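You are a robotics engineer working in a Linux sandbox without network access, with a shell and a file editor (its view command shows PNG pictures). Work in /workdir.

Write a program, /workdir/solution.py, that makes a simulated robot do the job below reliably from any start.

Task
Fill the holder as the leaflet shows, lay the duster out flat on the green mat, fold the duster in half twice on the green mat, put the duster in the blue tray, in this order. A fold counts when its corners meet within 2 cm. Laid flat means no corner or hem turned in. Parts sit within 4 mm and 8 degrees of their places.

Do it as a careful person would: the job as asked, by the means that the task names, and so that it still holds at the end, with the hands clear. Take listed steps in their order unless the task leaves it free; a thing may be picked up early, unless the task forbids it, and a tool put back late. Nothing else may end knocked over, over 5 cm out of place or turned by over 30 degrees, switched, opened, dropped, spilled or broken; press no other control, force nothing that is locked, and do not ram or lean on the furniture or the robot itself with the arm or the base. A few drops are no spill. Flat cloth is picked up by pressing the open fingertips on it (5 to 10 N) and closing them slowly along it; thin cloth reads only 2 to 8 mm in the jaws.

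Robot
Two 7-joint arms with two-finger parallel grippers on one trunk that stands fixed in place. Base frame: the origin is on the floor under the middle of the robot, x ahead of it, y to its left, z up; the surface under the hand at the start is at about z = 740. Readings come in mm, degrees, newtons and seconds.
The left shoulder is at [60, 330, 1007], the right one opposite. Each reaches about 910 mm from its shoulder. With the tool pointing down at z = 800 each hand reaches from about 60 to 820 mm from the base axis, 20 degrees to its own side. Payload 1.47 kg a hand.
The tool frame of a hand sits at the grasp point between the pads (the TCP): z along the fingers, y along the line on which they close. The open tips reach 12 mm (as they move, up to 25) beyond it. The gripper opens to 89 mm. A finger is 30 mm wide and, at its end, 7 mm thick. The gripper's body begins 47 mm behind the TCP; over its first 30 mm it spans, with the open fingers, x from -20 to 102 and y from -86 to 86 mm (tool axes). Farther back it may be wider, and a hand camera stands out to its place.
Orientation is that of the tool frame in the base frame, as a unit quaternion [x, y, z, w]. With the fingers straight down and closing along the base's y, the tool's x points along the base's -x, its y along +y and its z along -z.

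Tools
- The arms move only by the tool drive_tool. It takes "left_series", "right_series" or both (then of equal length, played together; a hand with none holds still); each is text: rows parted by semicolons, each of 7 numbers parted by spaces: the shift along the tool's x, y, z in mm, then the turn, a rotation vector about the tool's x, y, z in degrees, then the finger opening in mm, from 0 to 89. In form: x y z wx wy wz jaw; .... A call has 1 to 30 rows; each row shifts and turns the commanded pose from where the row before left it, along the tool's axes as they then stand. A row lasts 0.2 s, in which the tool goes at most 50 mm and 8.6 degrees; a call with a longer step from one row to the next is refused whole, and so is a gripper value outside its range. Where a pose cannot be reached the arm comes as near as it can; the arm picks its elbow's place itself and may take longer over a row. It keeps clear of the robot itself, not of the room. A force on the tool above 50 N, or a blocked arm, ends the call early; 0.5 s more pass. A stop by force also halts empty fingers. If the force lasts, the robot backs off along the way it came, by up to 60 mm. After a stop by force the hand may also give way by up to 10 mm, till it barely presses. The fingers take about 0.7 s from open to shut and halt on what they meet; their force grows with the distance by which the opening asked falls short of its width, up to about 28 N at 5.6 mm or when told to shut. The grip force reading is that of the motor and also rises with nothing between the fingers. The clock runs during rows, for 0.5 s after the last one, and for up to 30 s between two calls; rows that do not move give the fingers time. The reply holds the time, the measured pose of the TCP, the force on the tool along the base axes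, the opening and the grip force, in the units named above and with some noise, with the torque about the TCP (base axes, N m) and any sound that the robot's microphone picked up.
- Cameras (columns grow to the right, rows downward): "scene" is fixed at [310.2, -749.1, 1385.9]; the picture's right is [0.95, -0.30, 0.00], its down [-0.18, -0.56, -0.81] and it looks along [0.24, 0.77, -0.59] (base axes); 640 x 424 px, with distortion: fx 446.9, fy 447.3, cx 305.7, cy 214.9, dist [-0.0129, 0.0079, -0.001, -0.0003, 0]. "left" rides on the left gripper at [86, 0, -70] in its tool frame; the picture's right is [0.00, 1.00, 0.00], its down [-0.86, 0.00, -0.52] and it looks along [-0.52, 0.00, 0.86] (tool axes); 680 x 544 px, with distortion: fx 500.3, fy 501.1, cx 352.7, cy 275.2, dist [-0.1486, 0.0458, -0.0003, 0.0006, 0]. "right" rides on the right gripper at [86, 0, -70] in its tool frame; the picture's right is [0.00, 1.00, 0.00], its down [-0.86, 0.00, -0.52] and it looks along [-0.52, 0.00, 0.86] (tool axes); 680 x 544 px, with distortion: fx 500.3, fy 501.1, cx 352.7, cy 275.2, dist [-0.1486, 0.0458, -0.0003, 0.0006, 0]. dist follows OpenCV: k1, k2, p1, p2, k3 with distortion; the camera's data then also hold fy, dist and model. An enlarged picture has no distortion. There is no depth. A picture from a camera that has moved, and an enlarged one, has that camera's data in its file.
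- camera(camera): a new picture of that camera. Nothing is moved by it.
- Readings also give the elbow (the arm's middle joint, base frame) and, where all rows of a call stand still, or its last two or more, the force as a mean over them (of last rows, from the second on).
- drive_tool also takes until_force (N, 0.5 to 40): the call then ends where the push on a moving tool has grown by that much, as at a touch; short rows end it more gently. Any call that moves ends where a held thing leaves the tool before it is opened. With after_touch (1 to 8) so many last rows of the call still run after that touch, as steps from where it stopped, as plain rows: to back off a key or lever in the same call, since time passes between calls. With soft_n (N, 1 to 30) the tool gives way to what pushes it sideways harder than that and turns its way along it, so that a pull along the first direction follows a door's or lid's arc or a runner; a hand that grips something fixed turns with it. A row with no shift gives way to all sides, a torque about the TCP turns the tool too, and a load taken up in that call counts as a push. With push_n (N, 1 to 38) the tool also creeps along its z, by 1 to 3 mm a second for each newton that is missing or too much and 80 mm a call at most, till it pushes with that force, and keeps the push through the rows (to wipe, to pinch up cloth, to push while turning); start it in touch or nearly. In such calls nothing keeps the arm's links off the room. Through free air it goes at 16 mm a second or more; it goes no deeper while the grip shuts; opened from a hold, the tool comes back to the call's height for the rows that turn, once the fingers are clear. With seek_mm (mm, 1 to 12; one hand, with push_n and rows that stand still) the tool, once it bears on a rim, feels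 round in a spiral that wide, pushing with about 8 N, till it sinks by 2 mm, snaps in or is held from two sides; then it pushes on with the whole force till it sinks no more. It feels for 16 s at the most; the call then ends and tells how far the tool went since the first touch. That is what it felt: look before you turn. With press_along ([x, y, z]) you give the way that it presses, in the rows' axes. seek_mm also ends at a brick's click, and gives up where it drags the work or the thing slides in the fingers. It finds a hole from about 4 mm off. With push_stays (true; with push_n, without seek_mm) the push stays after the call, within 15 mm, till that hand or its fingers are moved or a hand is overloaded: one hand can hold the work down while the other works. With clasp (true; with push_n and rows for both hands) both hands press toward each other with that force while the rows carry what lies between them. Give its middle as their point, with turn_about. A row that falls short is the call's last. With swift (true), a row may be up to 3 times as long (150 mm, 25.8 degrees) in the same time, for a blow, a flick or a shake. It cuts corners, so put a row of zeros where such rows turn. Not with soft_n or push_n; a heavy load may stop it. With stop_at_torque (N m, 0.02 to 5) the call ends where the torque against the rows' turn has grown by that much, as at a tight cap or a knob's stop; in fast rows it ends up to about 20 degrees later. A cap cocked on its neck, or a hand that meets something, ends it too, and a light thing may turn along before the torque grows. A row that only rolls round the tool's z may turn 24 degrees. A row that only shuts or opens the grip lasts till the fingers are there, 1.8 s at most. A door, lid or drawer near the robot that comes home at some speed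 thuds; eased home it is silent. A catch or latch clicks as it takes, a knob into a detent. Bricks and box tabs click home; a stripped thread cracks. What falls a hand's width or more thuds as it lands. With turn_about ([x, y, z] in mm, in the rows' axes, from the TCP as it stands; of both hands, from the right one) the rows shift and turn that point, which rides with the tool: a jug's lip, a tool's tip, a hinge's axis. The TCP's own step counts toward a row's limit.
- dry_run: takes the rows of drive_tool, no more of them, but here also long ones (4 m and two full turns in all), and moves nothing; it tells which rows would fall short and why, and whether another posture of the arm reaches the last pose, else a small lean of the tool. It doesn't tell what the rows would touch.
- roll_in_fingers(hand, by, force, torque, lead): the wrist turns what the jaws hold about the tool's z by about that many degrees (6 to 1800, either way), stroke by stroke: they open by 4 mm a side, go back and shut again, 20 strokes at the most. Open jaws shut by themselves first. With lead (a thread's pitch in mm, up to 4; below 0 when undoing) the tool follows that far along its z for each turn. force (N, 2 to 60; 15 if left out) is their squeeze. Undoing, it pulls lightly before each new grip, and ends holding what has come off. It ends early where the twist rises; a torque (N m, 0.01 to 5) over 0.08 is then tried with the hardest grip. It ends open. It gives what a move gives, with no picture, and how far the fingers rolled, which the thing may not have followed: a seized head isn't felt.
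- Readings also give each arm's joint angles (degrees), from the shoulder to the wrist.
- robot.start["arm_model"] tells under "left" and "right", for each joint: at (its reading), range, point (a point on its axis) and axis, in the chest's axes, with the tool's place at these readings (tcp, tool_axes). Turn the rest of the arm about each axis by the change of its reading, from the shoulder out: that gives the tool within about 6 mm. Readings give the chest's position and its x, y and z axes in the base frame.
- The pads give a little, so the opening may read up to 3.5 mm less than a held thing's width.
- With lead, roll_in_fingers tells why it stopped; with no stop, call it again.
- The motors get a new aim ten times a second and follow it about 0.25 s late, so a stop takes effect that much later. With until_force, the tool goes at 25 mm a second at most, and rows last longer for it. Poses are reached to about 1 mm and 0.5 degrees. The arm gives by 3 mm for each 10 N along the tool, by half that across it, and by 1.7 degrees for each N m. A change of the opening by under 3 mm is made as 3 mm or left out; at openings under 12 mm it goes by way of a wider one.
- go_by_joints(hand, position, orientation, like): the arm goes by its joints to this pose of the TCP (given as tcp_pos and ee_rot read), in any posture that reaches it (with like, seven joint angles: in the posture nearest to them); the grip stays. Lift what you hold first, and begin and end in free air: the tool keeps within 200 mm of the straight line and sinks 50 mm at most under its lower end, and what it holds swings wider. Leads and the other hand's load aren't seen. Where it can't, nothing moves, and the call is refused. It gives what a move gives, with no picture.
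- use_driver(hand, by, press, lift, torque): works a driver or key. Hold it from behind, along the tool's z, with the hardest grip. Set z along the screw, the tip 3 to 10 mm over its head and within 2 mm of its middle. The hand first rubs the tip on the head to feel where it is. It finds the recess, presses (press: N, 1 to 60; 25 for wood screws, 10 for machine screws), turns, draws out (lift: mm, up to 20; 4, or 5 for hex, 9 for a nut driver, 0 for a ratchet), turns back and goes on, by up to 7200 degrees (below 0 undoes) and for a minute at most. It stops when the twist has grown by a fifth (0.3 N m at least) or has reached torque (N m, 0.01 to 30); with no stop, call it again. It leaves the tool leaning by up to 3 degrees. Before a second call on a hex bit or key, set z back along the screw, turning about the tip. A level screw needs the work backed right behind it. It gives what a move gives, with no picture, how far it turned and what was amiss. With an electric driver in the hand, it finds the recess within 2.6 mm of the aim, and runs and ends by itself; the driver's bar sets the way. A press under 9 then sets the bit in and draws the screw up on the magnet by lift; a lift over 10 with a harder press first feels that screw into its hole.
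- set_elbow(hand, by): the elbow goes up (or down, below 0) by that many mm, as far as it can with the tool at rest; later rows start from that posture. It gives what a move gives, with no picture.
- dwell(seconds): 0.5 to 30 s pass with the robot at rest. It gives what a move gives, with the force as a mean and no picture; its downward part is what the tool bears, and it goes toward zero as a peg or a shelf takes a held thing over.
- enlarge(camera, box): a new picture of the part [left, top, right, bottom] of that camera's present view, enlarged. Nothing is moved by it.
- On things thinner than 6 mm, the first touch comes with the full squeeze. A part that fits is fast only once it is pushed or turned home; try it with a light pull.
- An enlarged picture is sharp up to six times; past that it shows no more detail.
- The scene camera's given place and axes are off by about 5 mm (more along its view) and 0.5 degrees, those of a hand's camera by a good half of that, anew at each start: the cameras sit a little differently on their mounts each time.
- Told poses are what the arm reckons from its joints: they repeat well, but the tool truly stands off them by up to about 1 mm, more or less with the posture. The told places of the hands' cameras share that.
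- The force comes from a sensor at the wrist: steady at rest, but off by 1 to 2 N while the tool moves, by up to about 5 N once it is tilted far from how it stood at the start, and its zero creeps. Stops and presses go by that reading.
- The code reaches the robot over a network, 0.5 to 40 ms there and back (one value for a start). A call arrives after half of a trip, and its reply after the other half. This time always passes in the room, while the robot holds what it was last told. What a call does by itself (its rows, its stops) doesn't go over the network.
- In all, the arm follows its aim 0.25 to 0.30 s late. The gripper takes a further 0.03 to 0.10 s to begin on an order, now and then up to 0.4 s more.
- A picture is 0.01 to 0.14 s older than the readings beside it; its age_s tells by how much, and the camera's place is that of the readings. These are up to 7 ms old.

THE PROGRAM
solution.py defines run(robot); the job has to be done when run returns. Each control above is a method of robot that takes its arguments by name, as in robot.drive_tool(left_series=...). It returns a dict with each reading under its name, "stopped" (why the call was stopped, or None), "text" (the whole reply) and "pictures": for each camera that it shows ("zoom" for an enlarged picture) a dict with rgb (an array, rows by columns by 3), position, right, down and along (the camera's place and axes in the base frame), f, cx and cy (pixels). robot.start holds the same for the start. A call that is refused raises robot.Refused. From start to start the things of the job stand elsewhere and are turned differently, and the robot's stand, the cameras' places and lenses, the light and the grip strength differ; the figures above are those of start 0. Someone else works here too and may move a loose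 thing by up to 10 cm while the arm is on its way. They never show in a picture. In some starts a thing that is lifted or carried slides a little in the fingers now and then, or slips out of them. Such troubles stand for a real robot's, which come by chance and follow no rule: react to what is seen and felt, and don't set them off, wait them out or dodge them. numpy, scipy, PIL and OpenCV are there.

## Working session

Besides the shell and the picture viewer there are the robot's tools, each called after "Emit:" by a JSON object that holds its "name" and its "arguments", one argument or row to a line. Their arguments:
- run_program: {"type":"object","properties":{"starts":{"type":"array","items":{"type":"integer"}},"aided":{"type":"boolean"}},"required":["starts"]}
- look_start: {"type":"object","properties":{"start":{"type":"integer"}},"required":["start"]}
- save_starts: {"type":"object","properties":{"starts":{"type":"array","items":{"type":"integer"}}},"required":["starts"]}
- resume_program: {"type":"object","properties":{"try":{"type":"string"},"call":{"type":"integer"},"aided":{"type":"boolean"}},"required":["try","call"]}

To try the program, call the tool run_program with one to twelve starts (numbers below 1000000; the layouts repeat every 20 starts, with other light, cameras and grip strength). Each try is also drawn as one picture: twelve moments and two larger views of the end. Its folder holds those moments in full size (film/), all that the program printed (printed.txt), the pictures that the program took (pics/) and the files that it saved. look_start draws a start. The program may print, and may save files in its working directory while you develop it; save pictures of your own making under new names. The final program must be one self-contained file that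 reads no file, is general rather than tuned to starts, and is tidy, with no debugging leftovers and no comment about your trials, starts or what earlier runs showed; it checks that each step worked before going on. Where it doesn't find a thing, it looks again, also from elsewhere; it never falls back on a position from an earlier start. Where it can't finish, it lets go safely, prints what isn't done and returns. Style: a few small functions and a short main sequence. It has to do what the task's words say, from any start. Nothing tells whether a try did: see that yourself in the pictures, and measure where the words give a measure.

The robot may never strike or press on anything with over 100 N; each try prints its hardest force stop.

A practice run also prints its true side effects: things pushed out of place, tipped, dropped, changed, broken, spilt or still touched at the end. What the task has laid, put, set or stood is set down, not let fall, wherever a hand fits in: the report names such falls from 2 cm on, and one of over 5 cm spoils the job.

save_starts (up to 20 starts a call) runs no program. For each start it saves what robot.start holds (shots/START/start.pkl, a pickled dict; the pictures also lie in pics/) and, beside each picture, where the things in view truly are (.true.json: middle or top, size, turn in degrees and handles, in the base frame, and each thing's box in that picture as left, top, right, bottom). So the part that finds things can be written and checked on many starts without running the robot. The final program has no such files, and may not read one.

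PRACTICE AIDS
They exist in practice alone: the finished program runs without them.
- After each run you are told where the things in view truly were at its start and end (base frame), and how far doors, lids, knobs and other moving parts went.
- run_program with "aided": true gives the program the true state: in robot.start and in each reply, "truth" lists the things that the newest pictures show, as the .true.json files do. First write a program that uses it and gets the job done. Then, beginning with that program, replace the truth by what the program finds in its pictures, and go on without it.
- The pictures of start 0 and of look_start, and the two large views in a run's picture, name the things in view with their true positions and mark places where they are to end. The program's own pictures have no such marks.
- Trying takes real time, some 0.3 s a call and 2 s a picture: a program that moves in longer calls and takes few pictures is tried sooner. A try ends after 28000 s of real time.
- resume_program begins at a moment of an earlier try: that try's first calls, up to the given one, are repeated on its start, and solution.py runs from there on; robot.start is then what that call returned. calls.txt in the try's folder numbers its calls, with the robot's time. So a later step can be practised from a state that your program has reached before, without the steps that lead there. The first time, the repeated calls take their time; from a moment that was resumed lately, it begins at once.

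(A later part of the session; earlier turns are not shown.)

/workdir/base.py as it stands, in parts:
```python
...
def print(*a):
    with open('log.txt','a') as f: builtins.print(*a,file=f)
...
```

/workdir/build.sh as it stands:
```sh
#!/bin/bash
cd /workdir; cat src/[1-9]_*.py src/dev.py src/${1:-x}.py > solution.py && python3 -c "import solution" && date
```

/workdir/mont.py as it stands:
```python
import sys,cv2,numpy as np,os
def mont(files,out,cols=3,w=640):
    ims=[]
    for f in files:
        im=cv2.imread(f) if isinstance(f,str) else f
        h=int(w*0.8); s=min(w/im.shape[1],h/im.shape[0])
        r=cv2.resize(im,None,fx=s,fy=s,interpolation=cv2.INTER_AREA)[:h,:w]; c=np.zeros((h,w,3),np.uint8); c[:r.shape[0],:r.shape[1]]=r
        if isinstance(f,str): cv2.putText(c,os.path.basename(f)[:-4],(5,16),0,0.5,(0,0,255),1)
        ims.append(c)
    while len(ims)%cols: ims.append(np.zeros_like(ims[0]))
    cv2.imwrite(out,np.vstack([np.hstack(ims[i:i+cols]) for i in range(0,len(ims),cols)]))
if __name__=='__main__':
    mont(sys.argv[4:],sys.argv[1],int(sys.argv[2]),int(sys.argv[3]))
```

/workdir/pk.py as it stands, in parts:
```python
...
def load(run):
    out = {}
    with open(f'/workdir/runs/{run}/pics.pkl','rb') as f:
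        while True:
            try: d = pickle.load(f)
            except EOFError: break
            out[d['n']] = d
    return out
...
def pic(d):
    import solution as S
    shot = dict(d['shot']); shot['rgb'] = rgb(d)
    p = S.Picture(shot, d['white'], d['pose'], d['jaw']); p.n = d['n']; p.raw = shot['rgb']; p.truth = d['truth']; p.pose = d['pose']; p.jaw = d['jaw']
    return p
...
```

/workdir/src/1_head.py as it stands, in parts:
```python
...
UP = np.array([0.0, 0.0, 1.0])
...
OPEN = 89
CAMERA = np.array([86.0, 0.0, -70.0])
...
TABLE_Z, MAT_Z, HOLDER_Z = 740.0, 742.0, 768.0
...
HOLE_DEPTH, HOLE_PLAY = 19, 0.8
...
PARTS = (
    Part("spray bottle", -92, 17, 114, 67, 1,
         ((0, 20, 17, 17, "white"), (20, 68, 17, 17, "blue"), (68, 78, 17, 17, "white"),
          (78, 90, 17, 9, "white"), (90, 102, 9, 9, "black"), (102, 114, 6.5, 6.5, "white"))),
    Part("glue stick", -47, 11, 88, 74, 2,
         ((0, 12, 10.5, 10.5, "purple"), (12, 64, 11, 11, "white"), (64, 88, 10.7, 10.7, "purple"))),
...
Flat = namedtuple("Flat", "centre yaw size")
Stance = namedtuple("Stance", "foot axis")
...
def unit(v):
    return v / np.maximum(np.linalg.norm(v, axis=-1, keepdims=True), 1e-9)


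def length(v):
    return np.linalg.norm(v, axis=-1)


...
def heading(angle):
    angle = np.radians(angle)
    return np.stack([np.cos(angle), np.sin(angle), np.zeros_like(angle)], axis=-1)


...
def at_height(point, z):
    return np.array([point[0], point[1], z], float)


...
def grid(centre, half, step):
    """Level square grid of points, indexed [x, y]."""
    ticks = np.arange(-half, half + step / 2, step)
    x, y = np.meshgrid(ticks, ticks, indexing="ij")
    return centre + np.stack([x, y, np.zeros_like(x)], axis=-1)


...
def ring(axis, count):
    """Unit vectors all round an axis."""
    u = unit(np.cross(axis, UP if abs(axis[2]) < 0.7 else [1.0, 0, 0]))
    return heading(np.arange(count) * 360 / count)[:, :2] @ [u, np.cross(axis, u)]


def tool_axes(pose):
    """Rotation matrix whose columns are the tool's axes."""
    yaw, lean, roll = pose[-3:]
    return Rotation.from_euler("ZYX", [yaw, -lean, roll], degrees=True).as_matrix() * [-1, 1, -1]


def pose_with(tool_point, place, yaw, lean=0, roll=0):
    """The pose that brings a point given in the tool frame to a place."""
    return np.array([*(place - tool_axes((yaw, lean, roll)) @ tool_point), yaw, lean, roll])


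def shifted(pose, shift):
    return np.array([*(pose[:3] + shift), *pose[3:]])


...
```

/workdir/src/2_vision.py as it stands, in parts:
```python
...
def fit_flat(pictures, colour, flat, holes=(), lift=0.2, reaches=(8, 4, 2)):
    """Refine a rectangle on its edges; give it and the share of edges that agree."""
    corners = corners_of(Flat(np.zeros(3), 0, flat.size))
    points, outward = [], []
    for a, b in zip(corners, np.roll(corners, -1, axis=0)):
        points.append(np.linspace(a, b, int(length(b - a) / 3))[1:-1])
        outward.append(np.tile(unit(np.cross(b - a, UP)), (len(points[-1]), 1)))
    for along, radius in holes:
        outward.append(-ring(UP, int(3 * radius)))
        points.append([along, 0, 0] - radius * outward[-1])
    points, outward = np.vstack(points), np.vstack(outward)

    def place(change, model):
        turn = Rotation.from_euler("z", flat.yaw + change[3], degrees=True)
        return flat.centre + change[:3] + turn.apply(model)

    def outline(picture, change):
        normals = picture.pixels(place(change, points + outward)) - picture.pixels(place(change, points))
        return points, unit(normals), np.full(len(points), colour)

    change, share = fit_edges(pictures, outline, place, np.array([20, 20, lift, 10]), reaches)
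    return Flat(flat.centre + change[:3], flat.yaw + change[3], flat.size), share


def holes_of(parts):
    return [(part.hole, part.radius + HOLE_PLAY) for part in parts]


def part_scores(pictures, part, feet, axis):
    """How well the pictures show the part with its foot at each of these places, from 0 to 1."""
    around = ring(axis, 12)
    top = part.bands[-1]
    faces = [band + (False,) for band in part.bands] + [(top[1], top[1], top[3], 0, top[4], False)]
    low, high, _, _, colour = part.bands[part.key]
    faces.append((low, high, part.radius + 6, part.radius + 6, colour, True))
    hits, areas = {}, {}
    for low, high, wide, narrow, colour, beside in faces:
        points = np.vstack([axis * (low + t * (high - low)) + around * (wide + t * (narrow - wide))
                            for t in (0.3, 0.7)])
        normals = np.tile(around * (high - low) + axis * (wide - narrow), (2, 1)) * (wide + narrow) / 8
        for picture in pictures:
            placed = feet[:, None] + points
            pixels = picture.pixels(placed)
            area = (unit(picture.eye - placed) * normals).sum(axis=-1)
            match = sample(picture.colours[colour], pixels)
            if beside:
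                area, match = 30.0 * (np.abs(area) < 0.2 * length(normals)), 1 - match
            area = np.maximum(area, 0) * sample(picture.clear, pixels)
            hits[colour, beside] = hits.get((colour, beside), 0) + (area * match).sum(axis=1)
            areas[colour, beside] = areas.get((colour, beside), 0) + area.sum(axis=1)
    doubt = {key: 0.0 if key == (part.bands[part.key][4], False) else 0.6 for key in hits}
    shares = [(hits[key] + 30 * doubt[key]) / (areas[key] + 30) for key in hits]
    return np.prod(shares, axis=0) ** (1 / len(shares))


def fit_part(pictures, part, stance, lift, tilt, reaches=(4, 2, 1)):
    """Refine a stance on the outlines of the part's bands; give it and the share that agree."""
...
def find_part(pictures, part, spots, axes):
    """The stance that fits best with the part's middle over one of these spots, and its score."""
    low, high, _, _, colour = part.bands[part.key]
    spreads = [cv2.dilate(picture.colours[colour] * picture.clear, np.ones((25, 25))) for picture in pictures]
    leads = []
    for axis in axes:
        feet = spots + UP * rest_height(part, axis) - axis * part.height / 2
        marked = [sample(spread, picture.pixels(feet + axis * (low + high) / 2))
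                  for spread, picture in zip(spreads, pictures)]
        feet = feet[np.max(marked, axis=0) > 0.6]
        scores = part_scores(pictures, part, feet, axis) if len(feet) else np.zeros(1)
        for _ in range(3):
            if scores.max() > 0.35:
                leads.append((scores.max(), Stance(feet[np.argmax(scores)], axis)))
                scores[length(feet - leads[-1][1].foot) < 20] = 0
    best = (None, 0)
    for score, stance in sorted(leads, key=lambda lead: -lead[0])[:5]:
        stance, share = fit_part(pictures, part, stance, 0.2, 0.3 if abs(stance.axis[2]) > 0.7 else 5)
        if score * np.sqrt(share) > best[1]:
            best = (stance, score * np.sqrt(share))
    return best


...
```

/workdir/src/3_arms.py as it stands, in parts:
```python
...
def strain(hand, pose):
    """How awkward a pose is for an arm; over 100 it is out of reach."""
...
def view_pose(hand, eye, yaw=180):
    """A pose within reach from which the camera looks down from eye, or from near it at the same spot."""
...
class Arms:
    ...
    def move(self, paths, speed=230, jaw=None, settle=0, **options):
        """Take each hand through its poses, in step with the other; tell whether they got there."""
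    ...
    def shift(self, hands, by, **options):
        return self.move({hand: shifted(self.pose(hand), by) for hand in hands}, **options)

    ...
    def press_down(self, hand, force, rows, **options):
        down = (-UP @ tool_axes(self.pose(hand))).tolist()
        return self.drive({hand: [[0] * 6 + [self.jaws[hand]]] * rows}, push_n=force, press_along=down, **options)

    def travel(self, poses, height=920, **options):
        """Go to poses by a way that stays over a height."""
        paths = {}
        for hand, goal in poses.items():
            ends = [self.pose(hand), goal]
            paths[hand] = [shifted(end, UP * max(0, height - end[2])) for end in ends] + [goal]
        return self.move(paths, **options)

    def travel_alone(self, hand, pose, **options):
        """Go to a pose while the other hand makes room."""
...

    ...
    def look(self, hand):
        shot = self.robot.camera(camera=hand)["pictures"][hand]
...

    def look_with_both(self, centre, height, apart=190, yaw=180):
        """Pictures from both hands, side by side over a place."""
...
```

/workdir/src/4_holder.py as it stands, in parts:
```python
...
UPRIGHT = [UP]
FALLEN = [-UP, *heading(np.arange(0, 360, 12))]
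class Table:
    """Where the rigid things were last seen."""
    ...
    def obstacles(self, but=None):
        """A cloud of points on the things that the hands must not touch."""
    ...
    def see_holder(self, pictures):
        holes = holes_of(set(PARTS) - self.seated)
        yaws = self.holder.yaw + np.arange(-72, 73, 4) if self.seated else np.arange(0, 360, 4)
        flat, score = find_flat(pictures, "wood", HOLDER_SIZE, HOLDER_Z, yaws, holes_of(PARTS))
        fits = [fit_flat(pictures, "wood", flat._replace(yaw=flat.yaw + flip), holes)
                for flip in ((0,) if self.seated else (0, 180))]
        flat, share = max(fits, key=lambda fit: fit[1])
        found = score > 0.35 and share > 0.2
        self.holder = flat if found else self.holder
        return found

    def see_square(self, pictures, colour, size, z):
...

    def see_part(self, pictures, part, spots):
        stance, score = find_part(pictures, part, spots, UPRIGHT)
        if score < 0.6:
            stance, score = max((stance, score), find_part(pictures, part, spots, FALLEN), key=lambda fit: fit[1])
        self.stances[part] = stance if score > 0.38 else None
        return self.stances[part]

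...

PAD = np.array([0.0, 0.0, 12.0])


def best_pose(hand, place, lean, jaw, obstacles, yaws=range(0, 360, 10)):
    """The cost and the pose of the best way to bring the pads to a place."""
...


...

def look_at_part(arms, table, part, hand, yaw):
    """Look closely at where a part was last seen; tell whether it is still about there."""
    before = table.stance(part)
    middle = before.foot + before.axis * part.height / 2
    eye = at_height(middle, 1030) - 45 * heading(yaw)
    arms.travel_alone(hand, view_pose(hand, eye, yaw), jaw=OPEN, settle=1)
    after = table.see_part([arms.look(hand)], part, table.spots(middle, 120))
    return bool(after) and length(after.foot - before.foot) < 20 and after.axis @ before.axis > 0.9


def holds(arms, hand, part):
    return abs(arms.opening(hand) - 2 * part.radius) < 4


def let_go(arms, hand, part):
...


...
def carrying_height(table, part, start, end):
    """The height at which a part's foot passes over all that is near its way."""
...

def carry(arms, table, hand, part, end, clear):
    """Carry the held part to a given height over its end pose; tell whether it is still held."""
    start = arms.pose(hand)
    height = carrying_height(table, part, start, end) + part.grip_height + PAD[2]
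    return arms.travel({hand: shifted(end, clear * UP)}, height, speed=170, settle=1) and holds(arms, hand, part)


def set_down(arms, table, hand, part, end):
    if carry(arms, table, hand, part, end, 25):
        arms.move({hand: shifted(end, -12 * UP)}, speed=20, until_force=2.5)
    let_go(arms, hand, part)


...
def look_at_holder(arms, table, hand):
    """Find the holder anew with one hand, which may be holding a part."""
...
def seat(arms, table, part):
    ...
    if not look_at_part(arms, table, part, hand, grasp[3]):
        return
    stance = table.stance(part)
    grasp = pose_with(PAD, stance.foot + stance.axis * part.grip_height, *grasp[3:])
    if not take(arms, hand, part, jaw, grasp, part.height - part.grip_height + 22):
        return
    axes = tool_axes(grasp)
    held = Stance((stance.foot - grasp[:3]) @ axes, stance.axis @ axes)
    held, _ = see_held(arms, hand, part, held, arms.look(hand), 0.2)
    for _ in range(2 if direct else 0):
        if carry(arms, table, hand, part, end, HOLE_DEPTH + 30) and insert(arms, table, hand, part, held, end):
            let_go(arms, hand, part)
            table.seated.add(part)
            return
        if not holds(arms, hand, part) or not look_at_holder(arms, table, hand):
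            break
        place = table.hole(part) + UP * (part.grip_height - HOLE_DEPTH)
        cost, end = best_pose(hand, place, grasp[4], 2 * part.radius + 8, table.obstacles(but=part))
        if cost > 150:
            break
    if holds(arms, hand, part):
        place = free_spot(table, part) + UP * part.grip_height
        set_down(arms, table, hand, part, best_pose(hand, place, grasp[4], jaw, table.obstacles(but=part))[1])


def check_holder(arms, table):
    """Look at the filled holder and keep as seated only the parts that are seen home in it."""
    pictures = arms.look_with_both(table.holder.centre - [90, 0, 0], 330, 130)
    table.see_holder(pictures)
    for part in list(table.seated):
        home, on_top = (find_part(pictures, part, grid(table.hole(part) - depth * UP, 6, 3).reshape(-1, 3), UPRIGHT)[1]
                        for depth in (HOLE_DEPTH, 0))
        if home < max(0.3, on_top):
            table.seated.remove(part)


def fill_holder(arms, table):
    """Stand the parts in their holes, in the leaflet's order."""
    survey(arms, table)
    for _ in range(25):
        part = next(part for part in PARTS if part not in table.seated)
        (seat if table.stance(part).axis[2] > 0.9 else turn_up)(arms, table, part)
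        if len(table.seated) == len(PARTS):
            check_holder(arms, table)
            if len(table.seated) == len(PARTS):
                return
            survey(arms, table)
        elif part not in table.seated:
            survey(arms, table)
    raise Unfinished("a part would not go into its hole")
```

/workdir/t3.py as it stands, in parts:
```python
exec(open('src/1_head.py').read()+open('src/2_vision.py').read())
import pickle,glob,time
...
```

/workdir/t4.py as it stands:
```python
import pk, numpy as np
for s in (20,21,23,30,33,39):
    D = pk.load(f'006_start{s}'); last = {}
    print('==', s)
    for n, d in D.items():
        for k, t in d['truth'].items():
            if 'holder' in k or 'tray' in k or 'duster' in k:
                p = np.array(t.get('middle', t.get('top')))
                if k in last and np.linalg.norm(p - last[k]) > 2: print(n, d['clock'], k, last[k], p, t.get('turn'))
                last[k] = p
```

```bash
cd /workdir; awk '/#85 take/ {s=1} s' runs/006_start21/log.txt | grep -v "see_held" | sed -E 's/q \[[-0-9,]*\]//' | cut -c1-200 | head -42; python3 pk.py 3 600 006_start21 29 30 31 32 34 38; python3 -c "
import pk
D=pk.load('006_start21')
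for n in (30,32,34,36,38,41): print(n, {k:{a:b for a,b in t.items() if a not in ('box','name','size')} for k,t in D[n]['truth'].items() if 'oil' in k or 'holder' in k})"
```

```text
 252 130.7 #85 take right oil bottle 50 [465.1,27.1,801.2,210.0,-20.0,0.0] 72 -> True
 259 134.5 #87   mv r [651.1,-231.1,855.0,-99.7,-20.5,0.1] F [-0.2,0.0,-0.1] w 27.70 
 261 134.5 #88 fit_flat (pic31) wood ([646.5,-172.3,768.0] 274.88 (232 58)) ((97 8.80) (56 14.80)) 2.00 (7 3 1.20 1.20) -> (([645.5,-173.8,765.3] 274.88 (232 58)) 0.57)
 261 134.5 #88 aim_at_hole right oil bottle -> (pic31 [650.5,-228.8,768.0])
 264 136.2 #89   mv r [654.8,-231.7,841.9,-99.9,-19.7,-0.2] F [-0.3,0.2,0.1] w 27.70  until_force
 265 136.2 #90 fit_flat (pic32) wood ([645.7,-173.0,768.0] 274.88 (232 58)) ((97 8.80) (56 14.80)) 2.00 (7 3 1.20 1.20) -> (([645.8,-177.9,765.3] 274.86 (232 58)) 0.47)
 265 136.2 #90 aim_at_hole right oil bottle -> (pic32 [650.8,-232.8,768.0])
 267 137.8 #91   mv r [654.5,-235.0,830.3,-100.4,-20.5,0.1] F [-0.2,-0.1,-0.3] w 27.70  until_force
 269 139.0 #92   mv r [654.1,-234.4,827.8,-99.8,-19.7,-0.1] F [-0.2,0.0,0.7] w 27.70  until_force
 269 139.0 #92   mv touch
 272 141.2 #93   mv r [654.5,-234.3,827.8,-99.8,-19.7,0.0] F [-0.9,0.2,3.8] w 27.70  push_n press_along
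 274 142.4 #94   mv r [654.0,-236.4,847.5,-99.9,-20.1,-0.3] F [-0.1,0.1,-0.2] w 27.70 
 276 142.4 #95 fit_flat (pic33) wood ([646.0,-177.0,768.0] 274.86 (232 58)) ((97 8.80) (56 14.80)) 2.00 (7 3 1.20 1.20) -> (([645.9,-181.5,764.9] 274.91 (232 58)) 0.50)
 276 142.4 #95 aim_at_hole right oil bottle -> (pic33 [650.9,-236.3,768.0])
 278 143.8 #96   mv r [654.6,-237.8,841.6,-100.3,-19.7,-0.1] F [0.0,0.2,0.0] w 27.70  until_force
 279 143.8 #97 fit_flat (pic34) wood ([646.1,-180.5,768.0] 274.91 (232 58)) ((97 8.80) (56 14.80)) 2.00 (7 3 1.20 1.20) -> (([646.1,-182.5,765.0] 274.89 (232 58)) 0.45)
 279 143.8 #97 aim_at_hole right oil bottle -> (pic34 [651.1,-237.2,768.0])
 281 145.4 #98   mv r [654.6,-240.0,829.9,-99.6,-20.0,0.4] F [-0.1,0.1,0.0] w 27.70  until_force
 282 146.5 #99   mv r [654.9,-240.2,827.9,-100.4,-20.2,-0.4] F [0.2,0.0,0.4] w 27.70  until_force
 282 146.5 #99   mv touch
 286 148.7 #100   mv r [655.1,-239.8,827.8,-100.4,-20.2,-0.4] F [-0.6,0.3,3.8] w 27.70  push_n press_along
 288 149.9 #101   mv r [654.3,-239.1,847.8,-99.7,-20.0,0.4] F [-0.1,0.3,-0.1] w 27.70 
 289 149.9 #102 fit_flat (pic35) wood ([646.3,-181.4,768.0] 274.89 (232 58)) ((97 8.80) (56 14.80)) 2.00 (7 3 1.20 1.20) -> (([646.1,-182.5,765.0] 274.89 (232 58)) 0.48)
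 289 149.9 #102 aim_at_hole right oil bottle -> (pic35 [651.1,-237.3,768.0])
 292 151.4 #103   mv r [654.2,-240.4,841.2,-100.2,-19.8,-0.1] F [0.2,0.2,-0.2] w 27.70  until_force
 293 151.4 #104 fit_flat (pic36) wood ([646.3,-181.5,768.0] 274.89 (232 58)) ((97 8.80) (56 14.80)) 2.00 (7 3 1.20 1.20) -> (([646.1,-184.1,765.1] 274.91 (232 58)) 0.45)
 293 151.4 #104 aim_at_hole right oil bottle -> (pic36 [651.2,-238.9,768.0])
 296 153.0 #105   mv r [654.5,-240.5,830.2,-100.2,-20.5,0.0] F [-0.1,0.1,0.0] w 27.70  until_force
 298 154.1 #106   mv r [655.5,-241.7,827.8,-99.8,-19.7,-0.1] F [-0.1,0.2,0.1] w 27.70  until_force
 298 154.1 #106   mv touch
 301 156.3 #107   mv r [656.0,-241.5,827.8,-99.8,-19.8,-0.2] F [-0.6,0.2,3.6] w 27.70  push_n press_along
 332 173.1 #108   mv r [656.2,-238.6,827.7,-98.4,-19.8,-0.2] F [-1.9,0.1,5.6] w 27.70  push_n press_along seek_mm
 332 173.1 #108   NOTE {the right tool went since the first touch:[0.3, 2.9, -0.1]}
 334 174.3 #109   mv r [654.0,-240.7,845.8,-100.8,-20.0,-0.0] F [0.0,0.1,-0.5] w 27.70 
 336 174.3 #110 fit_flat (pic37) wood ([646.4,-183.1,768.0] 274.91 (232 58)) ((97 8.80) (56 14.80)) 2.00 (7 3 1.20 1.20) -> (([646.7,-183.4,765.4] 274.93 (232 58)) 0.48)
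 336 174.3 #110 aim_at_hole right oil bottle -> (pic37 [651.7,-238.4,768.0])
 337 175.6 #111   mv r [655.5,-241.1,841.7,-100.3,-20.1,-0.0] F [-0.1,0.5,0.2] w 27.70  until_force
 339 175.6 #112 fit_flat (pic38) wood ([646.9,-182.6,768.0] 274.93 (232 58)) ((97 8.80) (56 14.80)) 2.00 (7 3 1.20 1.20) -> (([646.6,-183.3,765.4] 274.94 (232 58)) 0.47)
 339 175.6 #112 aim_at_hole right oil bottle -> (pic38 [651.6,-238.2,768.0])
 340 177.2 #113   mv r [655.3,-240.4,830.1,-99.7,-19.6,0.3] F [-0.1,0.1,0.0] w 27.70  until_force
 342 178.3 #114   mv r [655.7,-241.4,828.2,-100.3,-20.0,0.0] F [0.0,0.1,0.6] w 27.70  until_force
 342 178.3 #114   mv touch
30 {'wooden holder': {'centre': [646.0, -175.0, 755.0], 'yaw': -85.0, 'tilt': 2, 'foot_top_z': [740.0, 769.0]}, 'oil bottle': {'centre': [464.0, 27.0, 791.0], 'yaw': -143.0, 'tilt': 1, 'foot_top_z': [742.0, 840.0]}}
32 {'wooden holder': {'centre': [646.0, -175.0, 755.0], 'yaw': -85.0, 'tilt': 2, 'foot_top_z': [740.0, 769.0]}, 'oil bottle': {'centre': [654.0, -230.0, 831.0], 'yaw': -93.0, 'tilt': 0, 'foot_top_z': [782.0, 880.0]}}
34 {'wooden holder': {'centre': [646.0, -175.0, 755.0], 'yaw': -85.0, 'tilt': 2, 'foot_top_z': [740.0, 769.0]}, 'oil bottle': {'centre': [654.0, -237.0, 831.0], 'yaw': -93.0, 'tilt': 0, 'foot_top_z': [782.0, 880.0]}}
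36 {'wooden holder': {'centre': [646.0, -175.0, 755.0], 'yaw': -85.0, 'tilt': 2, 'foot_top_z': [740.0, 769.0]}, 'oil bottle': {'centre': [654.0, -239.0, 830.0], 'yaw': -93.0, 'tilt': 0, 'foot_top_z': [781.0, 879.0]}}
38 {'wooden holder': {'centre': [646.0, -175.0, 755.0], 'yaw': -85.0, 'tilt': 2, 'foot_top_z': [740.0, 769.0]}, 'oil bottle': {'centre': [655.0, -240.0, 831.0], 'yaw': -93.0, 'tilt': 0, 'foot_top_z': [782.0, 880.0]}}
41 {'wooden holder': {'centre': [646.0, -175.0, 755.0], 'yaw': -85.0, 'tilt': 2, 'foot_top_z': [740.0, 769.0]}, 'oil bottle': {'centre': [654.0, -230.0, 830.0], 'yaw': -93.0, 'tilt': 0, 'foot_top_z': [781.0, 879.0]}}
```

View /workdir/v/a.jpg

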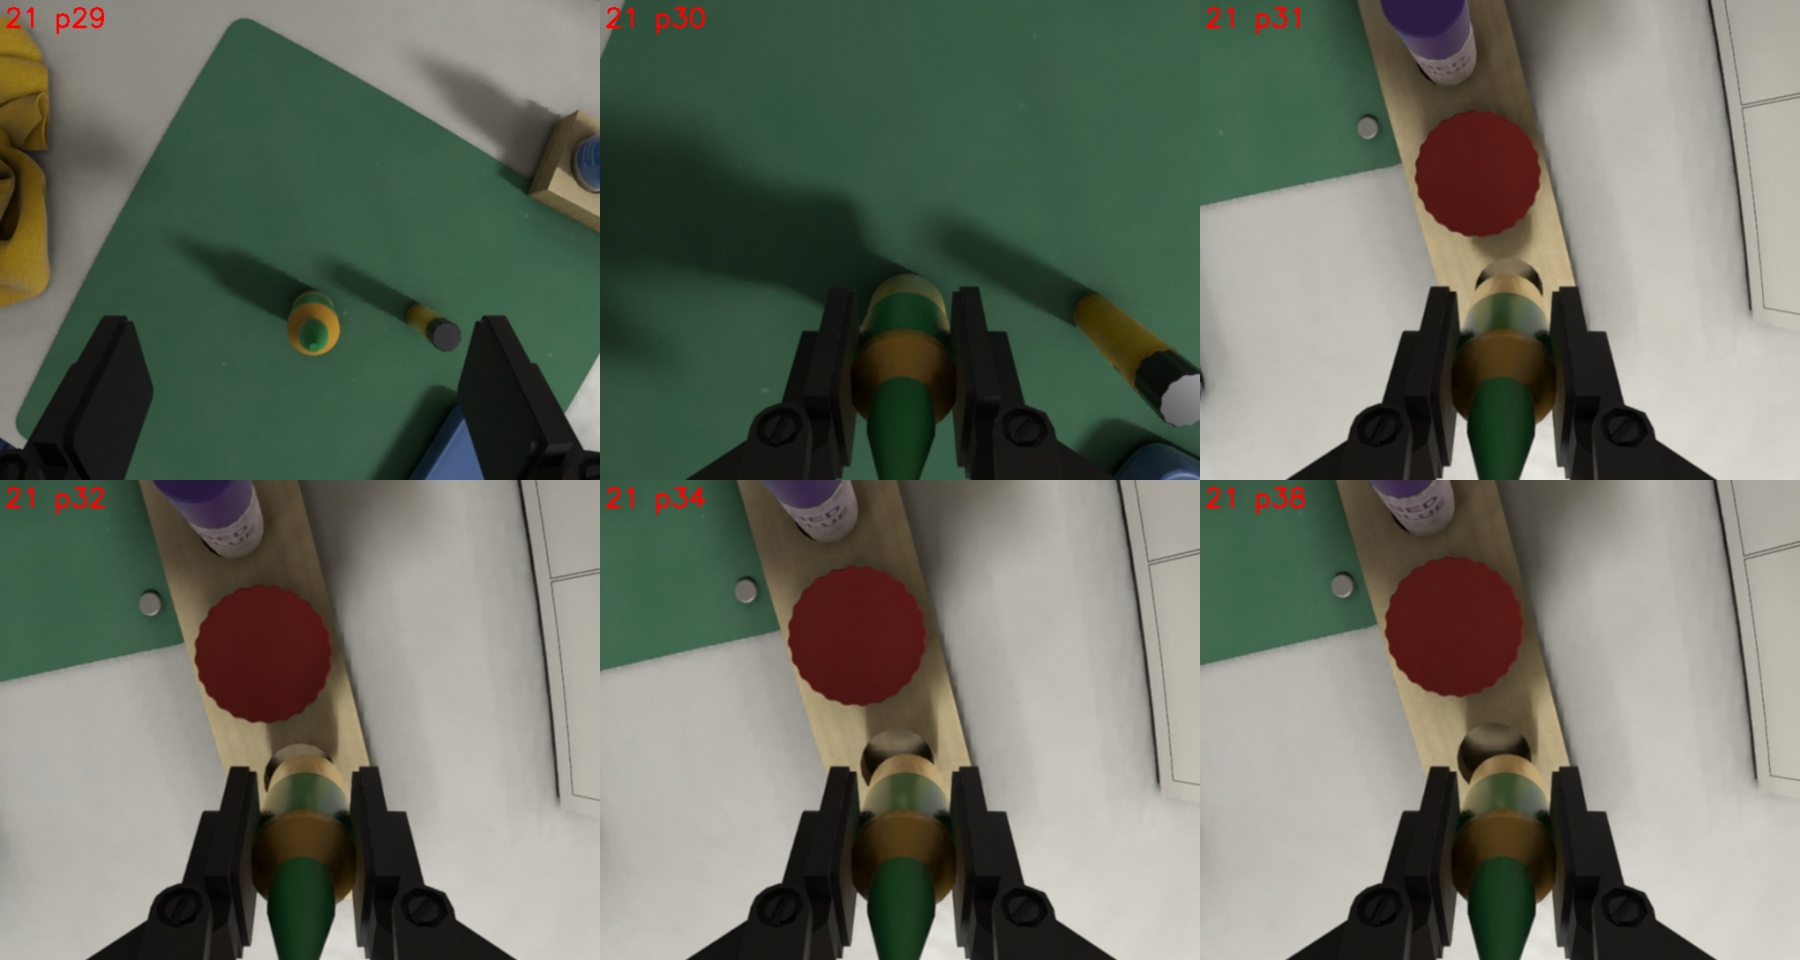

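```bash
cd /workdir; sed -i "s/t.get('middle', t.get('top'))/t.get('centre', [0,0,0])/; s/t.get('turn')/t.get('yaw')/" t4.py; python3 t4.py; python3 -c "
import json,glob,collections
c=collections.Counter()
for s in range(20):
    names=set()
    for f in glob.glob(f'shots/{s}/pics/*.true.json'):
        d=json.load(open(f)); d=d if isinstance(d,list) else d.get('things',d)
        names|={t['name'] for t in d}
    c.update(names)
print(c)"; python3 pk.py 3 600 006_start21 1 2 4 006_start30 2 006_start33 2 006_start39 2
```

```text
== 20
3 9.0 blue tray [0 0 0] [ 491. -302.  751.] -92.0
9 39.8 blue tray [ 491. -302.  751.] [0 0 0] -92.0
10 45.6 blue tray [0 0 0] [ 491. -302.  751.] -92.0
11 49.3 blue tray [ 491. -302.  751.] [0 0 0] -92.0
15 67.0 blue tray [0 0 0] [ 491. -302.  751.] -92.0
35 165.9 blue tray [ 491. -302.  751.] [0 0 0] -92.0
36 170.2 blue tray [0 0 0] [ 491. -302.  751.] -92.0
38 179.9 blue tray [ 491. -302.  751.] [0 0 0] -92.0
39 184.9 blue tray [0 0 0] [ 491. -302.  751.] -92.0
41 195.5 blue tray [ 491. -302.  751.] [0 0 0] -92.0
42 200.2 blue tray [0 0 0] [ 491. -302.  751.] -92.0
44 210.8 blue tray [ 491. -302.  751.] [0 0 0] -92.0
45 215.7 blue tray [0 0 0] [ 491. -302.  751.] -92.0
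47 225.6 blue tray [ 491. -302.  751.] [0 0 0] -92.0
48 229.9 blue tray [0 0 0] [ 491. -302.  751.] -92.0
50 239.9 blue tray [ 491. -302.  751.] [0 0 0] -92.0
51 244.2 blue tray [0 0 0] [ 491. -302.  751.] -92.0
53 254.3 blue tray [ 491. -302.  751.] [0 0 0] -92.0
54 258.4 blue tray [0 0 0] [ 491. -302.  751.] -92.0
56 268.5 blue tray [ 491. -302.  751.] [0 0 0] -92.0
57 272.6 blue tray [0 0 0] [ 491. -302.  751.] -92.0
62 290.6 blue tray [ 491. -302.  751.] [0 0 0] -92.0
63 294.9 blue tray [0 0 0] [ 491. -302.  751.] -92.0
68 319.0 blue tray [ 491. -302.  751.] [0 0 0] -92.0
69 323.9 blue tray [0 0 0] [ 491. -302.  751.] -92.0
71 334.8 blue tray [ 491. -302.  751.] [0 0 0] -92.0
72 339.5 blue tray [0 0 0] [ 491. -302.  751.] -92.0
74 350.0 blue tray [ 491. -302.  751.] [0 0 0] -92.0
75 354.7 blue tray [0 0 0] [ 491. -302.  751.] -92.0
77 364.0 blue tray [ 491. -302.  751.] [0 0 0] -92.0
78 368.2 blue tray [0 0 0] [ 491. -302.  751.] -92.0
80 377.9 blue tray [ 491. -302.  751.] [0 0 0] -92.0
81 382.0 blue tray [0 0 0] [ 491. -302.  751.] -92.0
83 391.5 blue tray [ 491. -302.  751.] [0 0 0] -92.0
84 396.3 blue tray [0 0 0] [ 491. -302.  751.] -92.0
86 406.1 blue tray [ 491. -302.  751.] [0 0 0] -92.0
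87 410.1 blue tray [0 0 0] [ 491. -302.  751.] -92.0
89 421.0 blue tray [ 491. -302.  751.] [0 0 0] -92.0
90 425.1 blue tray [0 0 0] [ 491. -302.  751.] -92.0
92 436.5 blue tray [ 491. -302.  751.] [0 0 0] -92.0
93 441.2 blue tray [0 0 0] [ 491. -302.  751.] -92.0
== 21
3 9.2 blue tray [0 0 0] [ 372. -184.  753.] -180.0
63 360.6 wooden holder [ 647. -175.  755.] [ 648. -179.  755.] -86.0
65 389.3 wooden holder [ 648. -179.  755.] [ 650. -186.  755.] -87.0
72 434.1 wooden holder [ 650. -186.  755.] [ 652. -200.  754.] -87.0
74 463.1 wooden holder [ 652. -200.  754.] [ 653. -216.  753.] -87.0
82 520.5 blue tray [ 372. -184.  753.] [0 0 0] -180.0
== 23
3 8.9 blue tray [0 0 0] [ 574. -269.  752.] -175.0
== 30
== 33
3 9.5 blue tray [0 0 0] [ 347. -249.  751.] -84.0
80 368.4 wooden holder [581. -41. 755.] [584. -42. 755.] 49.0
== 39
3 9.2 blue tray [0 0 0] [ 409. -338.  751.] -93.0
Counter({'duster': 20, 'green mat': 20, 'oil bottle': 20, 'blue tray': 20, 'nozzle tube': 20, 'grease pot': 20, 'wooden holder': 20, 'spray bottle': 20, 'glue stick': 20, 'leaflet': 5})
```

View /workdir/v/a.jpg

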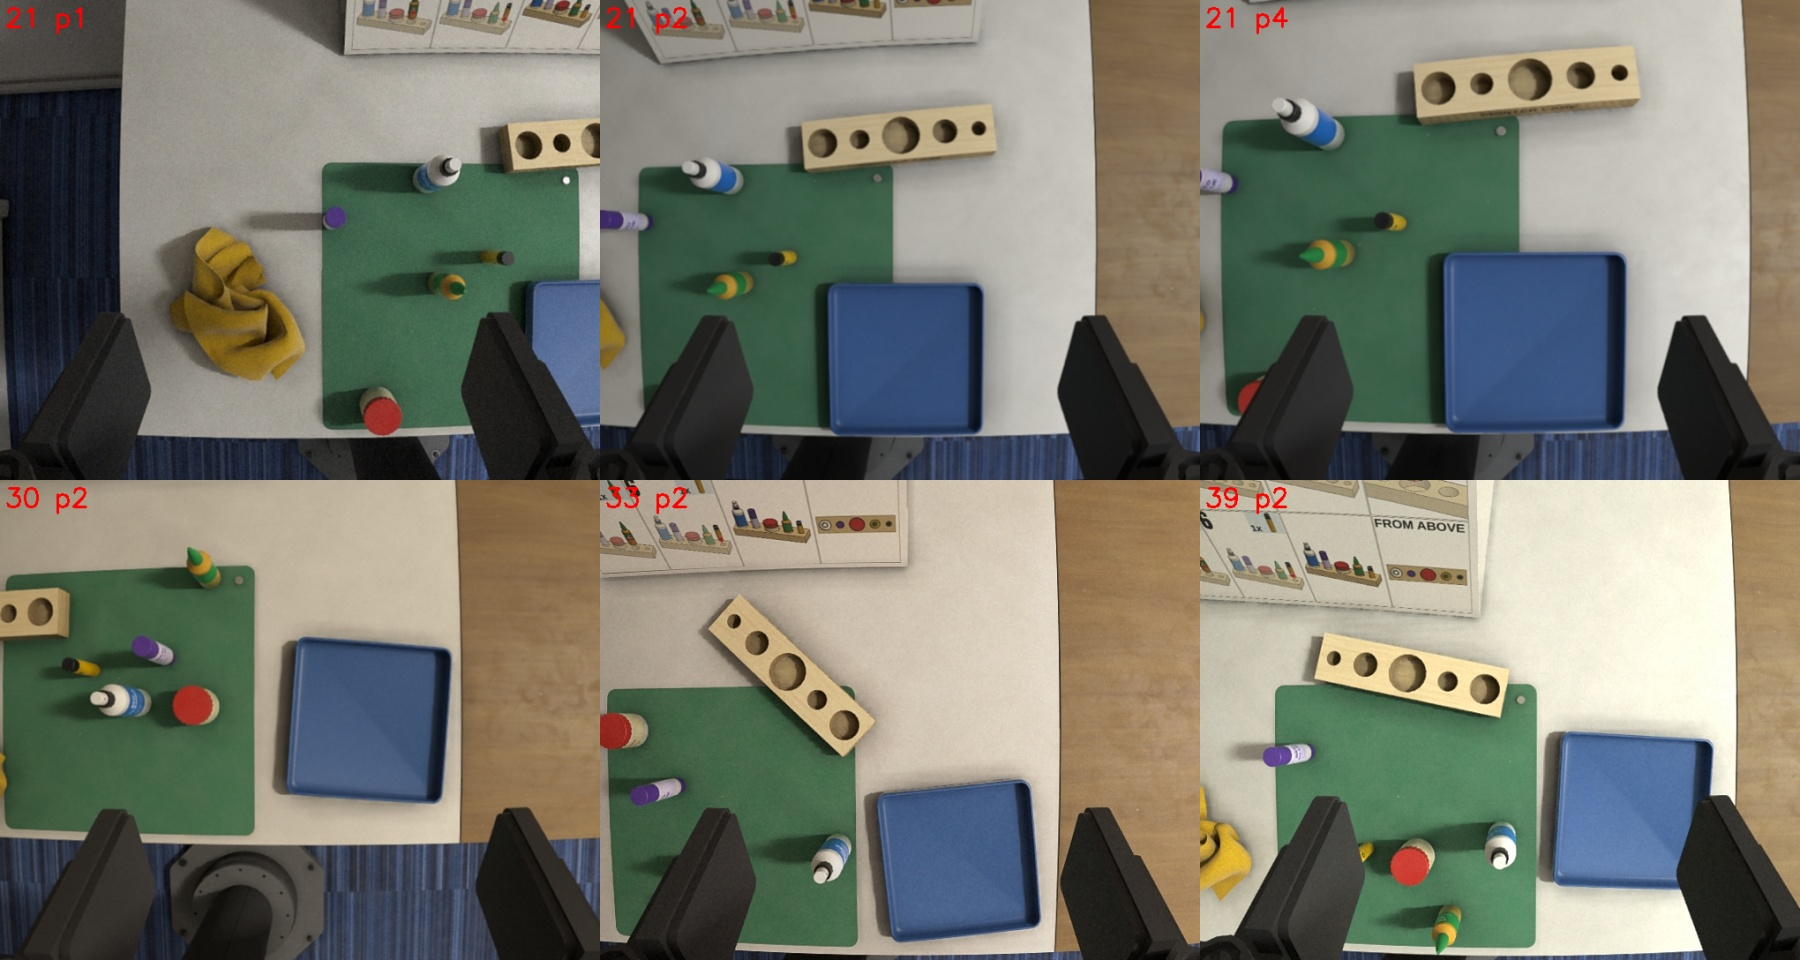

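```bash
cd /workdir; python3 - <<'E'
import re
p='src/4_holder.py'; s=open(p).read()
def sub(name, new):
    global s
    m = re.search(r'^def %s\(.*?(?=^\S|\Z)' % name, s, re.S | re.M); assert m, name
    s = s[:m.start()] + (new.strip('\n') + '\n\n\n' if new.strip() else '') + s[m.end():]
sub('look_at_part', '''
def look_at_part(arms, table, part, hand, yaw):
    """Look closely at where a part was last seen; tell whether it is still about there."""
    before = table.stance(part)
    middle = before.foot + before.axis * before_height(part)
    views = [view_pose(hand, at_height(middle, 1040) + aside * heading(yaw), yaw) for aside in (75, -95)]
    for view in sorted(views, key=lambda view: strain(hand, view) > 30):
        arms.travel_alone(hand, view, jaw=OPEN, settle=1)
        after = table.see_part([arms.look(hand)], part, table.spots(middle, 120))
        if after:
            return length(after.foot - before.foot) < 20 and after.axis @ before.axis > 0.9
    return False
'''.replace('before_height(part)', 'part.height / 2'))
sub('see_held', '''
def see_held(arms, hand, part, held, lift, tilt):
    """The stance in the tool frame of a part held over the mat, fitted from a guess."""
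    pose = arms.pose(hand)
    axes = tool_axes(pose)
    guess = Stance(pose[:3] + axes @ held.foot, axes @ held.axis)
    stance, _ = fit_part([arms.look(hand)], part, guess, lift, tilt, (4 + lift, 2.5, 1, 1))
    return Stance((stance.foot - pose[:3]) @ axes, stance.axis @ axes)
''')
sub('carry', '''
def carry(arms, table, hand, part, end, clear):
    """Carry the held part to at least a given height over a pose; tell whether it is still held."""
    height = carrying_height(table, part, arms.pose(hand), end) + part.grip_height + PAD[2]
    over = max(end[2] + clear, carrying_height(table, part, end, end) + part.grip_height + PAD[2])
    arrived = arms.travel({hand: shifted(end, (over - end[2]) * UP)}, height, speed=170, settle=1)
    return arrived and holds(arms, hand, part)
''')
sub('set_down', '''
def set_down(arms, table, hand, part, end, held=None):
    """Put the held part on the mat; where its stance in the hand is given, level it first."""
    if carry(arms, table, hand, part, end, 25):
        if held:
            axis = see_held(arms, hand, part, held, 5, 6).axis
            end = np.array([*end[:4], np.degrees(np.arctan2(-axis[0], -axis[2])), 0])
            arms.move({hand: shifted(end, 25 * UP)}, speed=60)
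        arms.move({hand: shifted(end, -12 * UP)}, speed=20, until_force=2.5)
    let_go(arms, hand, part)
''')
sub('aim_at_hole', '''
def see_hole(arms, table, hand, part):
    """The middle of the part's hole as the hand's camera shows it from close by, or None."""
    picture = arms.look(hand)
    holes = holes_of(set(PARTS) - table.seated)
    fits = []
    for along in (0, -9, 9):
        guess = table.holder._replace(centre=table.holder.centre + along * heading(table.holder.yaw))
        flat, share = fit_flat([picture], "wood", guess, holes, 2.0, (6, 3, 1.2, 1.2))
        hole = Flat(flat.centre + part.hole * heading(flat.yaw), 0, (0, 0))
        rim, rim_share = fit_flat([picture], "wood", hole, holes_of([part._replace(hole=0)]), 0.01, (1.2,))
        if share > 0.3 and rim_share > 0.3 and abs(flat.centre[2] - HOLDER_Z) < 10:
            fits.append((share + rim_share, flat, (hole.centre + rim.centre) / 2))
    if not fits:
        return None
    _, flat, hole = max(fits, key=lambda fit: fit[0])
    table.holder = flat._replace(centre=at_height(flat.centre, HOLDER_Z))
    return hole
''')
sub('insert', '''
def insert(arms, hand, part, held, end, hole):
    """Lower the held part into the hole, trying beside the aim if need be; tell whether it went home."""
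    rim = pose_with(held.foot, hole, *end[3:])
    sight = hole - rim[:3] - tool_axes(rim) @ CAMERA
    rim = shifted(rim, sight * (HOLDER_Z - hole[2]) / sight[2])
    arms.travel({hand: shifted(rim, 20 * UP)}, arms.pose(hand)[2], speed=100)
    for aside in POKES:
        aim = shifted(rim, aside @ heading([end[3], end[3] + 90]))
        arms.move({hand: shifted(aim, 3 * UP)}, speed=25, settle=1, until_force=4)
        arms.move({hand: [shifted(aim, 1 * UP), shifted(aim, -27 * UP)]}, speed=15, until_force=3)
        if rim[2] - arms.pose(hand)[2] < 16:
            arms.press_down(hand, 4, 8)
        depth = rim[2] - arms.pose(hand)[2]
        if 7 < depth < HOLE_DEPTH + 5:
            return holds(arms, hand, part)
        arms.shift([hand], (max(depth, 0) + 3) * UP, speed=40)
        if abs(depth) > 7:
            break
    return False
''')
s = s.replace('PAD = np.array([0.0, 0.0, 12.0])\n', 'PAD = np.array([0.0, 0.0, 12.0])\nPOKES = np.array([(0, 0), (1.6, 0), (-1.6, 0), (0, 1.6), (0, -1.6), (3.2, 0), (-3.2, 0)])\n')
s = s.replace('''    held, _ = see_held(arms, hand, part, held, arms.look(hand), 0.2)
    for _ in range(2 if direct else 0):
        if carry(arms, table, hand, part, end, HOLE_DEPTH + 30) and insert(arms, table, hand, part, held, end):
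            let_go(arms, hand, part)
            table.seated.add(part)
            return
        if not holds(arms, hand, part) or not look_at_holder(arms, table, hand):
            break
''', '''    held = see_held(arms, hand, part, held, 0.2, 1.0)
    for _ in range(2 if direct else 0):
        short = shifted(end, (2 * part.radius + 5) * heading(end[3]))
        if not carry(arms, table, hand, part, short, HOLE_DEPTH + 30):
            break
        hole = see_hole(arms, table, hand, part)
        if hole is not None and insert(arms, hand, part, held, end, hole):
            let_go(arms, hand, part)
            table.seated.add(part)
            return
        if hole is not None or not look_at_holder(arms, table, hand):
            break
''')
s = s.replace("set_down(arms, table, hand, part, best_pose(hand, place, grasp[4], jaw, table.obstacles(but=part))[1])", "set_down(arms, table, hand, part, best_pose(hand, place, grasp[4], jaw, table.obstacles(but=part))[1], held)")
sub('check_holder', '''
def check_holder(arms, table):
    """Look at the filled holder, and count a part as loose again if it shows better elsewhere."""
    pictures = arms.look_with_both(table.holder.centre - [110, 0, 0], 420, 140)
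    table.see_holder(pictures)
    for part in list(table.seated):
        foot = table.stance(part).foot
        _, home = find_part(pictures, part, grid(foot, 6, 3).reshape(-1, 3), UPRIGHT)
        spots = table.spots(table.mat.centre, 420)
        if home < 0.25 and table.see_part(pictures, part, spots[length(spots - foot) > 20]):
            table.seated.remove(part)
''')
s = s.replace("found = score > 0.35 and share > 0.2", "found = score > 0.2 and share > 0.25")
s = s.replace("""        if score < 0.6:
            stance, score = max((stance, score), find_part(pictures, part, spots, FALLEN), key=lambda fit: fit[1])
        self.stances[part] = stance if score > 0.38 else None""", """        if score < 0.5:
            stance, score = max((stance, score), find_part(pictures, part, spots[::2], FALLEN), key=lambda fit: fit[1])
        self.stances[part] = stance if score > 0.35 else None""")
s = s.replace("for _ in range(25):", "for _ in range(20):")
open(p,'w').write(s)

p='src/2_vision.py'; s=open(p).read()
s = s.replace("outward.append(-ring(UP, int(3 * radius)))", "outward.append(-ring(UP, 48))")
s = s.replace('''    low, high, _, _, colour = part.bands[part.key]
    spreads = [cv2.dilate(picture.colours[colour] * picture.clear, np.ones((25, 25))) for picture in pictures]
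''', '''    low, high, _, _, colour = part.bands[part.key]
    spreads = []
    for picture in pictures:
        match = picture.colours[colour] * picture.clear
        wider = int(3.5 * part.radius * picture.focal[0] / (picture.eye[2] - TABLE_Z - part.height))
        spreads.append(cv2.dilate(cv2.morphologyEx(match, cv2.MORPH_TOPHAT, np.ones((wider, wider))), np.ones((25, 25))))
''')
open(p,'w').write(s)
E
cat > sub.py <<'E'
import re
class F:
    def __init__(s, p): s.p = '/workdir/src/' + p; s.s = open(s.p).read()
    def sub(s, name, new):
        m = re.search(r'^(def|class) %s[(:].*?(?=^\S|\Z)' % name, s.s, re.S | re.M); assert m, name
        s.s = s.s[:m.start()] + (new.strip('\n') + '\n\n\n' if new.strip() else '') + s.s[m.end():]; s.save()
    def rep(s, a, b):
        assert s.s.count(a) == 1, (s.s.count(a), a); s.s = s.s.replace(a, b); s.save()
    def save(s): open(s.p, 'w').write(s.s)
E
./build.sh; cat > t5.py <<'E'
import pk, solution as S, numpy as np, time
np.set_printoptions(suppress=True, precision=1)
for s in (20,21,23,30,33,39):
    D = pk.load(f'006_start{s}'); P = [pk.pic(D[n]) for n in (1,2,3,4)]; T = D[4]['truth']
    t = S.Table(); t.mat = t.see_square(P[:2], 'mat', S.MAT_SIZE, S.MAT_Z)
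    out = []
    for part in S.PARTS:
        t0 = time.time(); sp = t.spots(t.mat.centre, 420)
        st, sc = S.find_part(P, part, sp, S.UPRIGHT); t1 = time.time()
        st2, sc2 = S.find_part(P, part, sp[::2], S.FALLEN)
        out.append('%s e%.0f %.2f/%.2f t%.0f/%.0f' % (part.name[:4], S.length(st.foot[:2] - T[part.name]['centre'][:2]) if st else -1, sc, sc2, t1 - t0, time.time() - t1))
    print(s, ' | '.join(out))
E
python3 t5.py
```

```text
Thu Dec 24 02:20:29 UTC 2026
20 spra e2 0.84/0.30 t1/10 | glue e2 0.91/0.59 t0/2 | grea e3 0.95/0.27 t0/2 | oil  e3 0.68/0.33 t1/13 | nozz e3 0.92/0.48 t1/7
21 spra e4 0.77/0.36 t1/12 | glue e2 0.89/0.53 t0/2 | grea e3 0.93/0.40 t0/2 | oil  e4 0.67/0.32 t1/11 | nozz e4 0.84/0.42 t1/5
23 spra e5 0.61/0.29 t1/12 | glue e5 0.61/0.36 t0/2 | grea e5 0.63/0.29 t0/2 | oil  e6 0.36/0.16 t1/12 | nozz e5 0.62/0.40 t1/7
30 spra e2 0.75/0.34 t1/13 | glue e2 0.88/0.50 t0/2 | grea e2 0.91/0.30 t0/2 | oil  e2 0.64/0.25 t1/12 | nozz e3 0.90/0.57 t1/6
33 spra e3 0.77/0.52 t1/13 | glue e4 0.87/0.56 t0/2 | grea e4 0.91/0.47 t0/3 | oil  e2 0.63/0.44 t1/13 | nozz e1 0.92/0.18 t1/7
39 spra e3 0.77/0.27 t1/12 | glue e4 0.77/0.44 t0/2 | grea e4 0.85/0.38 t0/2 | oil  e4 0.69/0.51 t1/13 | nozz e3 0.75/0.43 t1/7
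```

```bash
cd /workdir; python3 - <<'E'
from sub import F
f = F('2_vision.py')
f.rep('''        stance, share = fit_part(pictures, part, stance, 0.2, 0.3 if abs(stance.axis[2]) > 0.7 else 5)
        if score * np.sqrt(share) > best[1]:
            best = (stance, score * np.sqrt(share))
''', '''        tilt = 0.3 if abs(stance.axis[2]) > 0.7 else 5
        stances, shares = zip(*(fit_part([picture], part, stance, 0.2, tilt) for picture in pictures))
        weights = np.square(shares) + 1e-6
        score *= np.sqrt(np.average(shares, weights=weights))
        if score > best[1]:
            foot, axis = np.average(stances, axis=0, weights=weights)
            best = (Stance(foot, unit(axis)), score)
''')
E
./build.sh; python3 t5.py; ls runs/004_start0/pics | head -60; python3 mont.py v/a.jpg 4 480 $(ls runs/004_start0/pics/*.png | tail -12)
```

```text
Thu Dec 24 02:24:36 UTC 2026
20 spra e2 0.86/0.41 t2/13 | glue e2 0.90/0.61 t0/2 | grea e3 0.95/0.33 t0/2 | oil  e2 0.72/0.41 t1/13 | nozz e3 0.92/0.51 t1/8
21 spra e3 0.78/0.36 t2/12 | glue e2 0.90/0.63 t0/2 | grea e4 0.93/0.47 t0/2 | oil  e4 0.69/0.42 t1/11 | nozz e4 0.84/0.41 t0/5
23 spra e3 0.76/0.31 t1/12 | glue e2 0.79/0.48 t0/2 | grea e2 0.83/0.33 t0/2 | oil  e2 0.44/0.21 t1/11 | nozz e3 0.84/0.56 t1/6
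30 spra e2 0.82/0.36 t1/12 | glue e2 0.90/0.54 t0/2 | grea e2 0.93/0.34 t0/2 | oil  e2 0.67/0.38 t1/12 | nozz e2 0.91/0.65 t1/6
33 spra e2 0.82/0.52 t2/15 | glue e3 0.93/0.59 t0/3 | grea e3 0.95/0.69 t0/3 | oil  e1 0.64/0.55 t1/16 | nozz e1 0.92/0.21 t1/7
39 spra e3 0.82/0.40 t1/14 | glue e3 0.90/0.53 t0/2 | grea e4 0.88/0.41 t0/3 | oil  e4 0.69/0.52 t1/13 | nozz e3 0.85/0.45 t1/7
093_left.json
093_left.png
097_left.json
097_left.png
099_left.json
099_left.png
102_left.json
102_left.png
105_scene.json
105_scene.png
106_zoom.json
106_zoom.png
109_right.json
109_right.png
110_left.json
110_left.png
115_zoom.json
115_zoom.png
118_left.json
118_left.png
```

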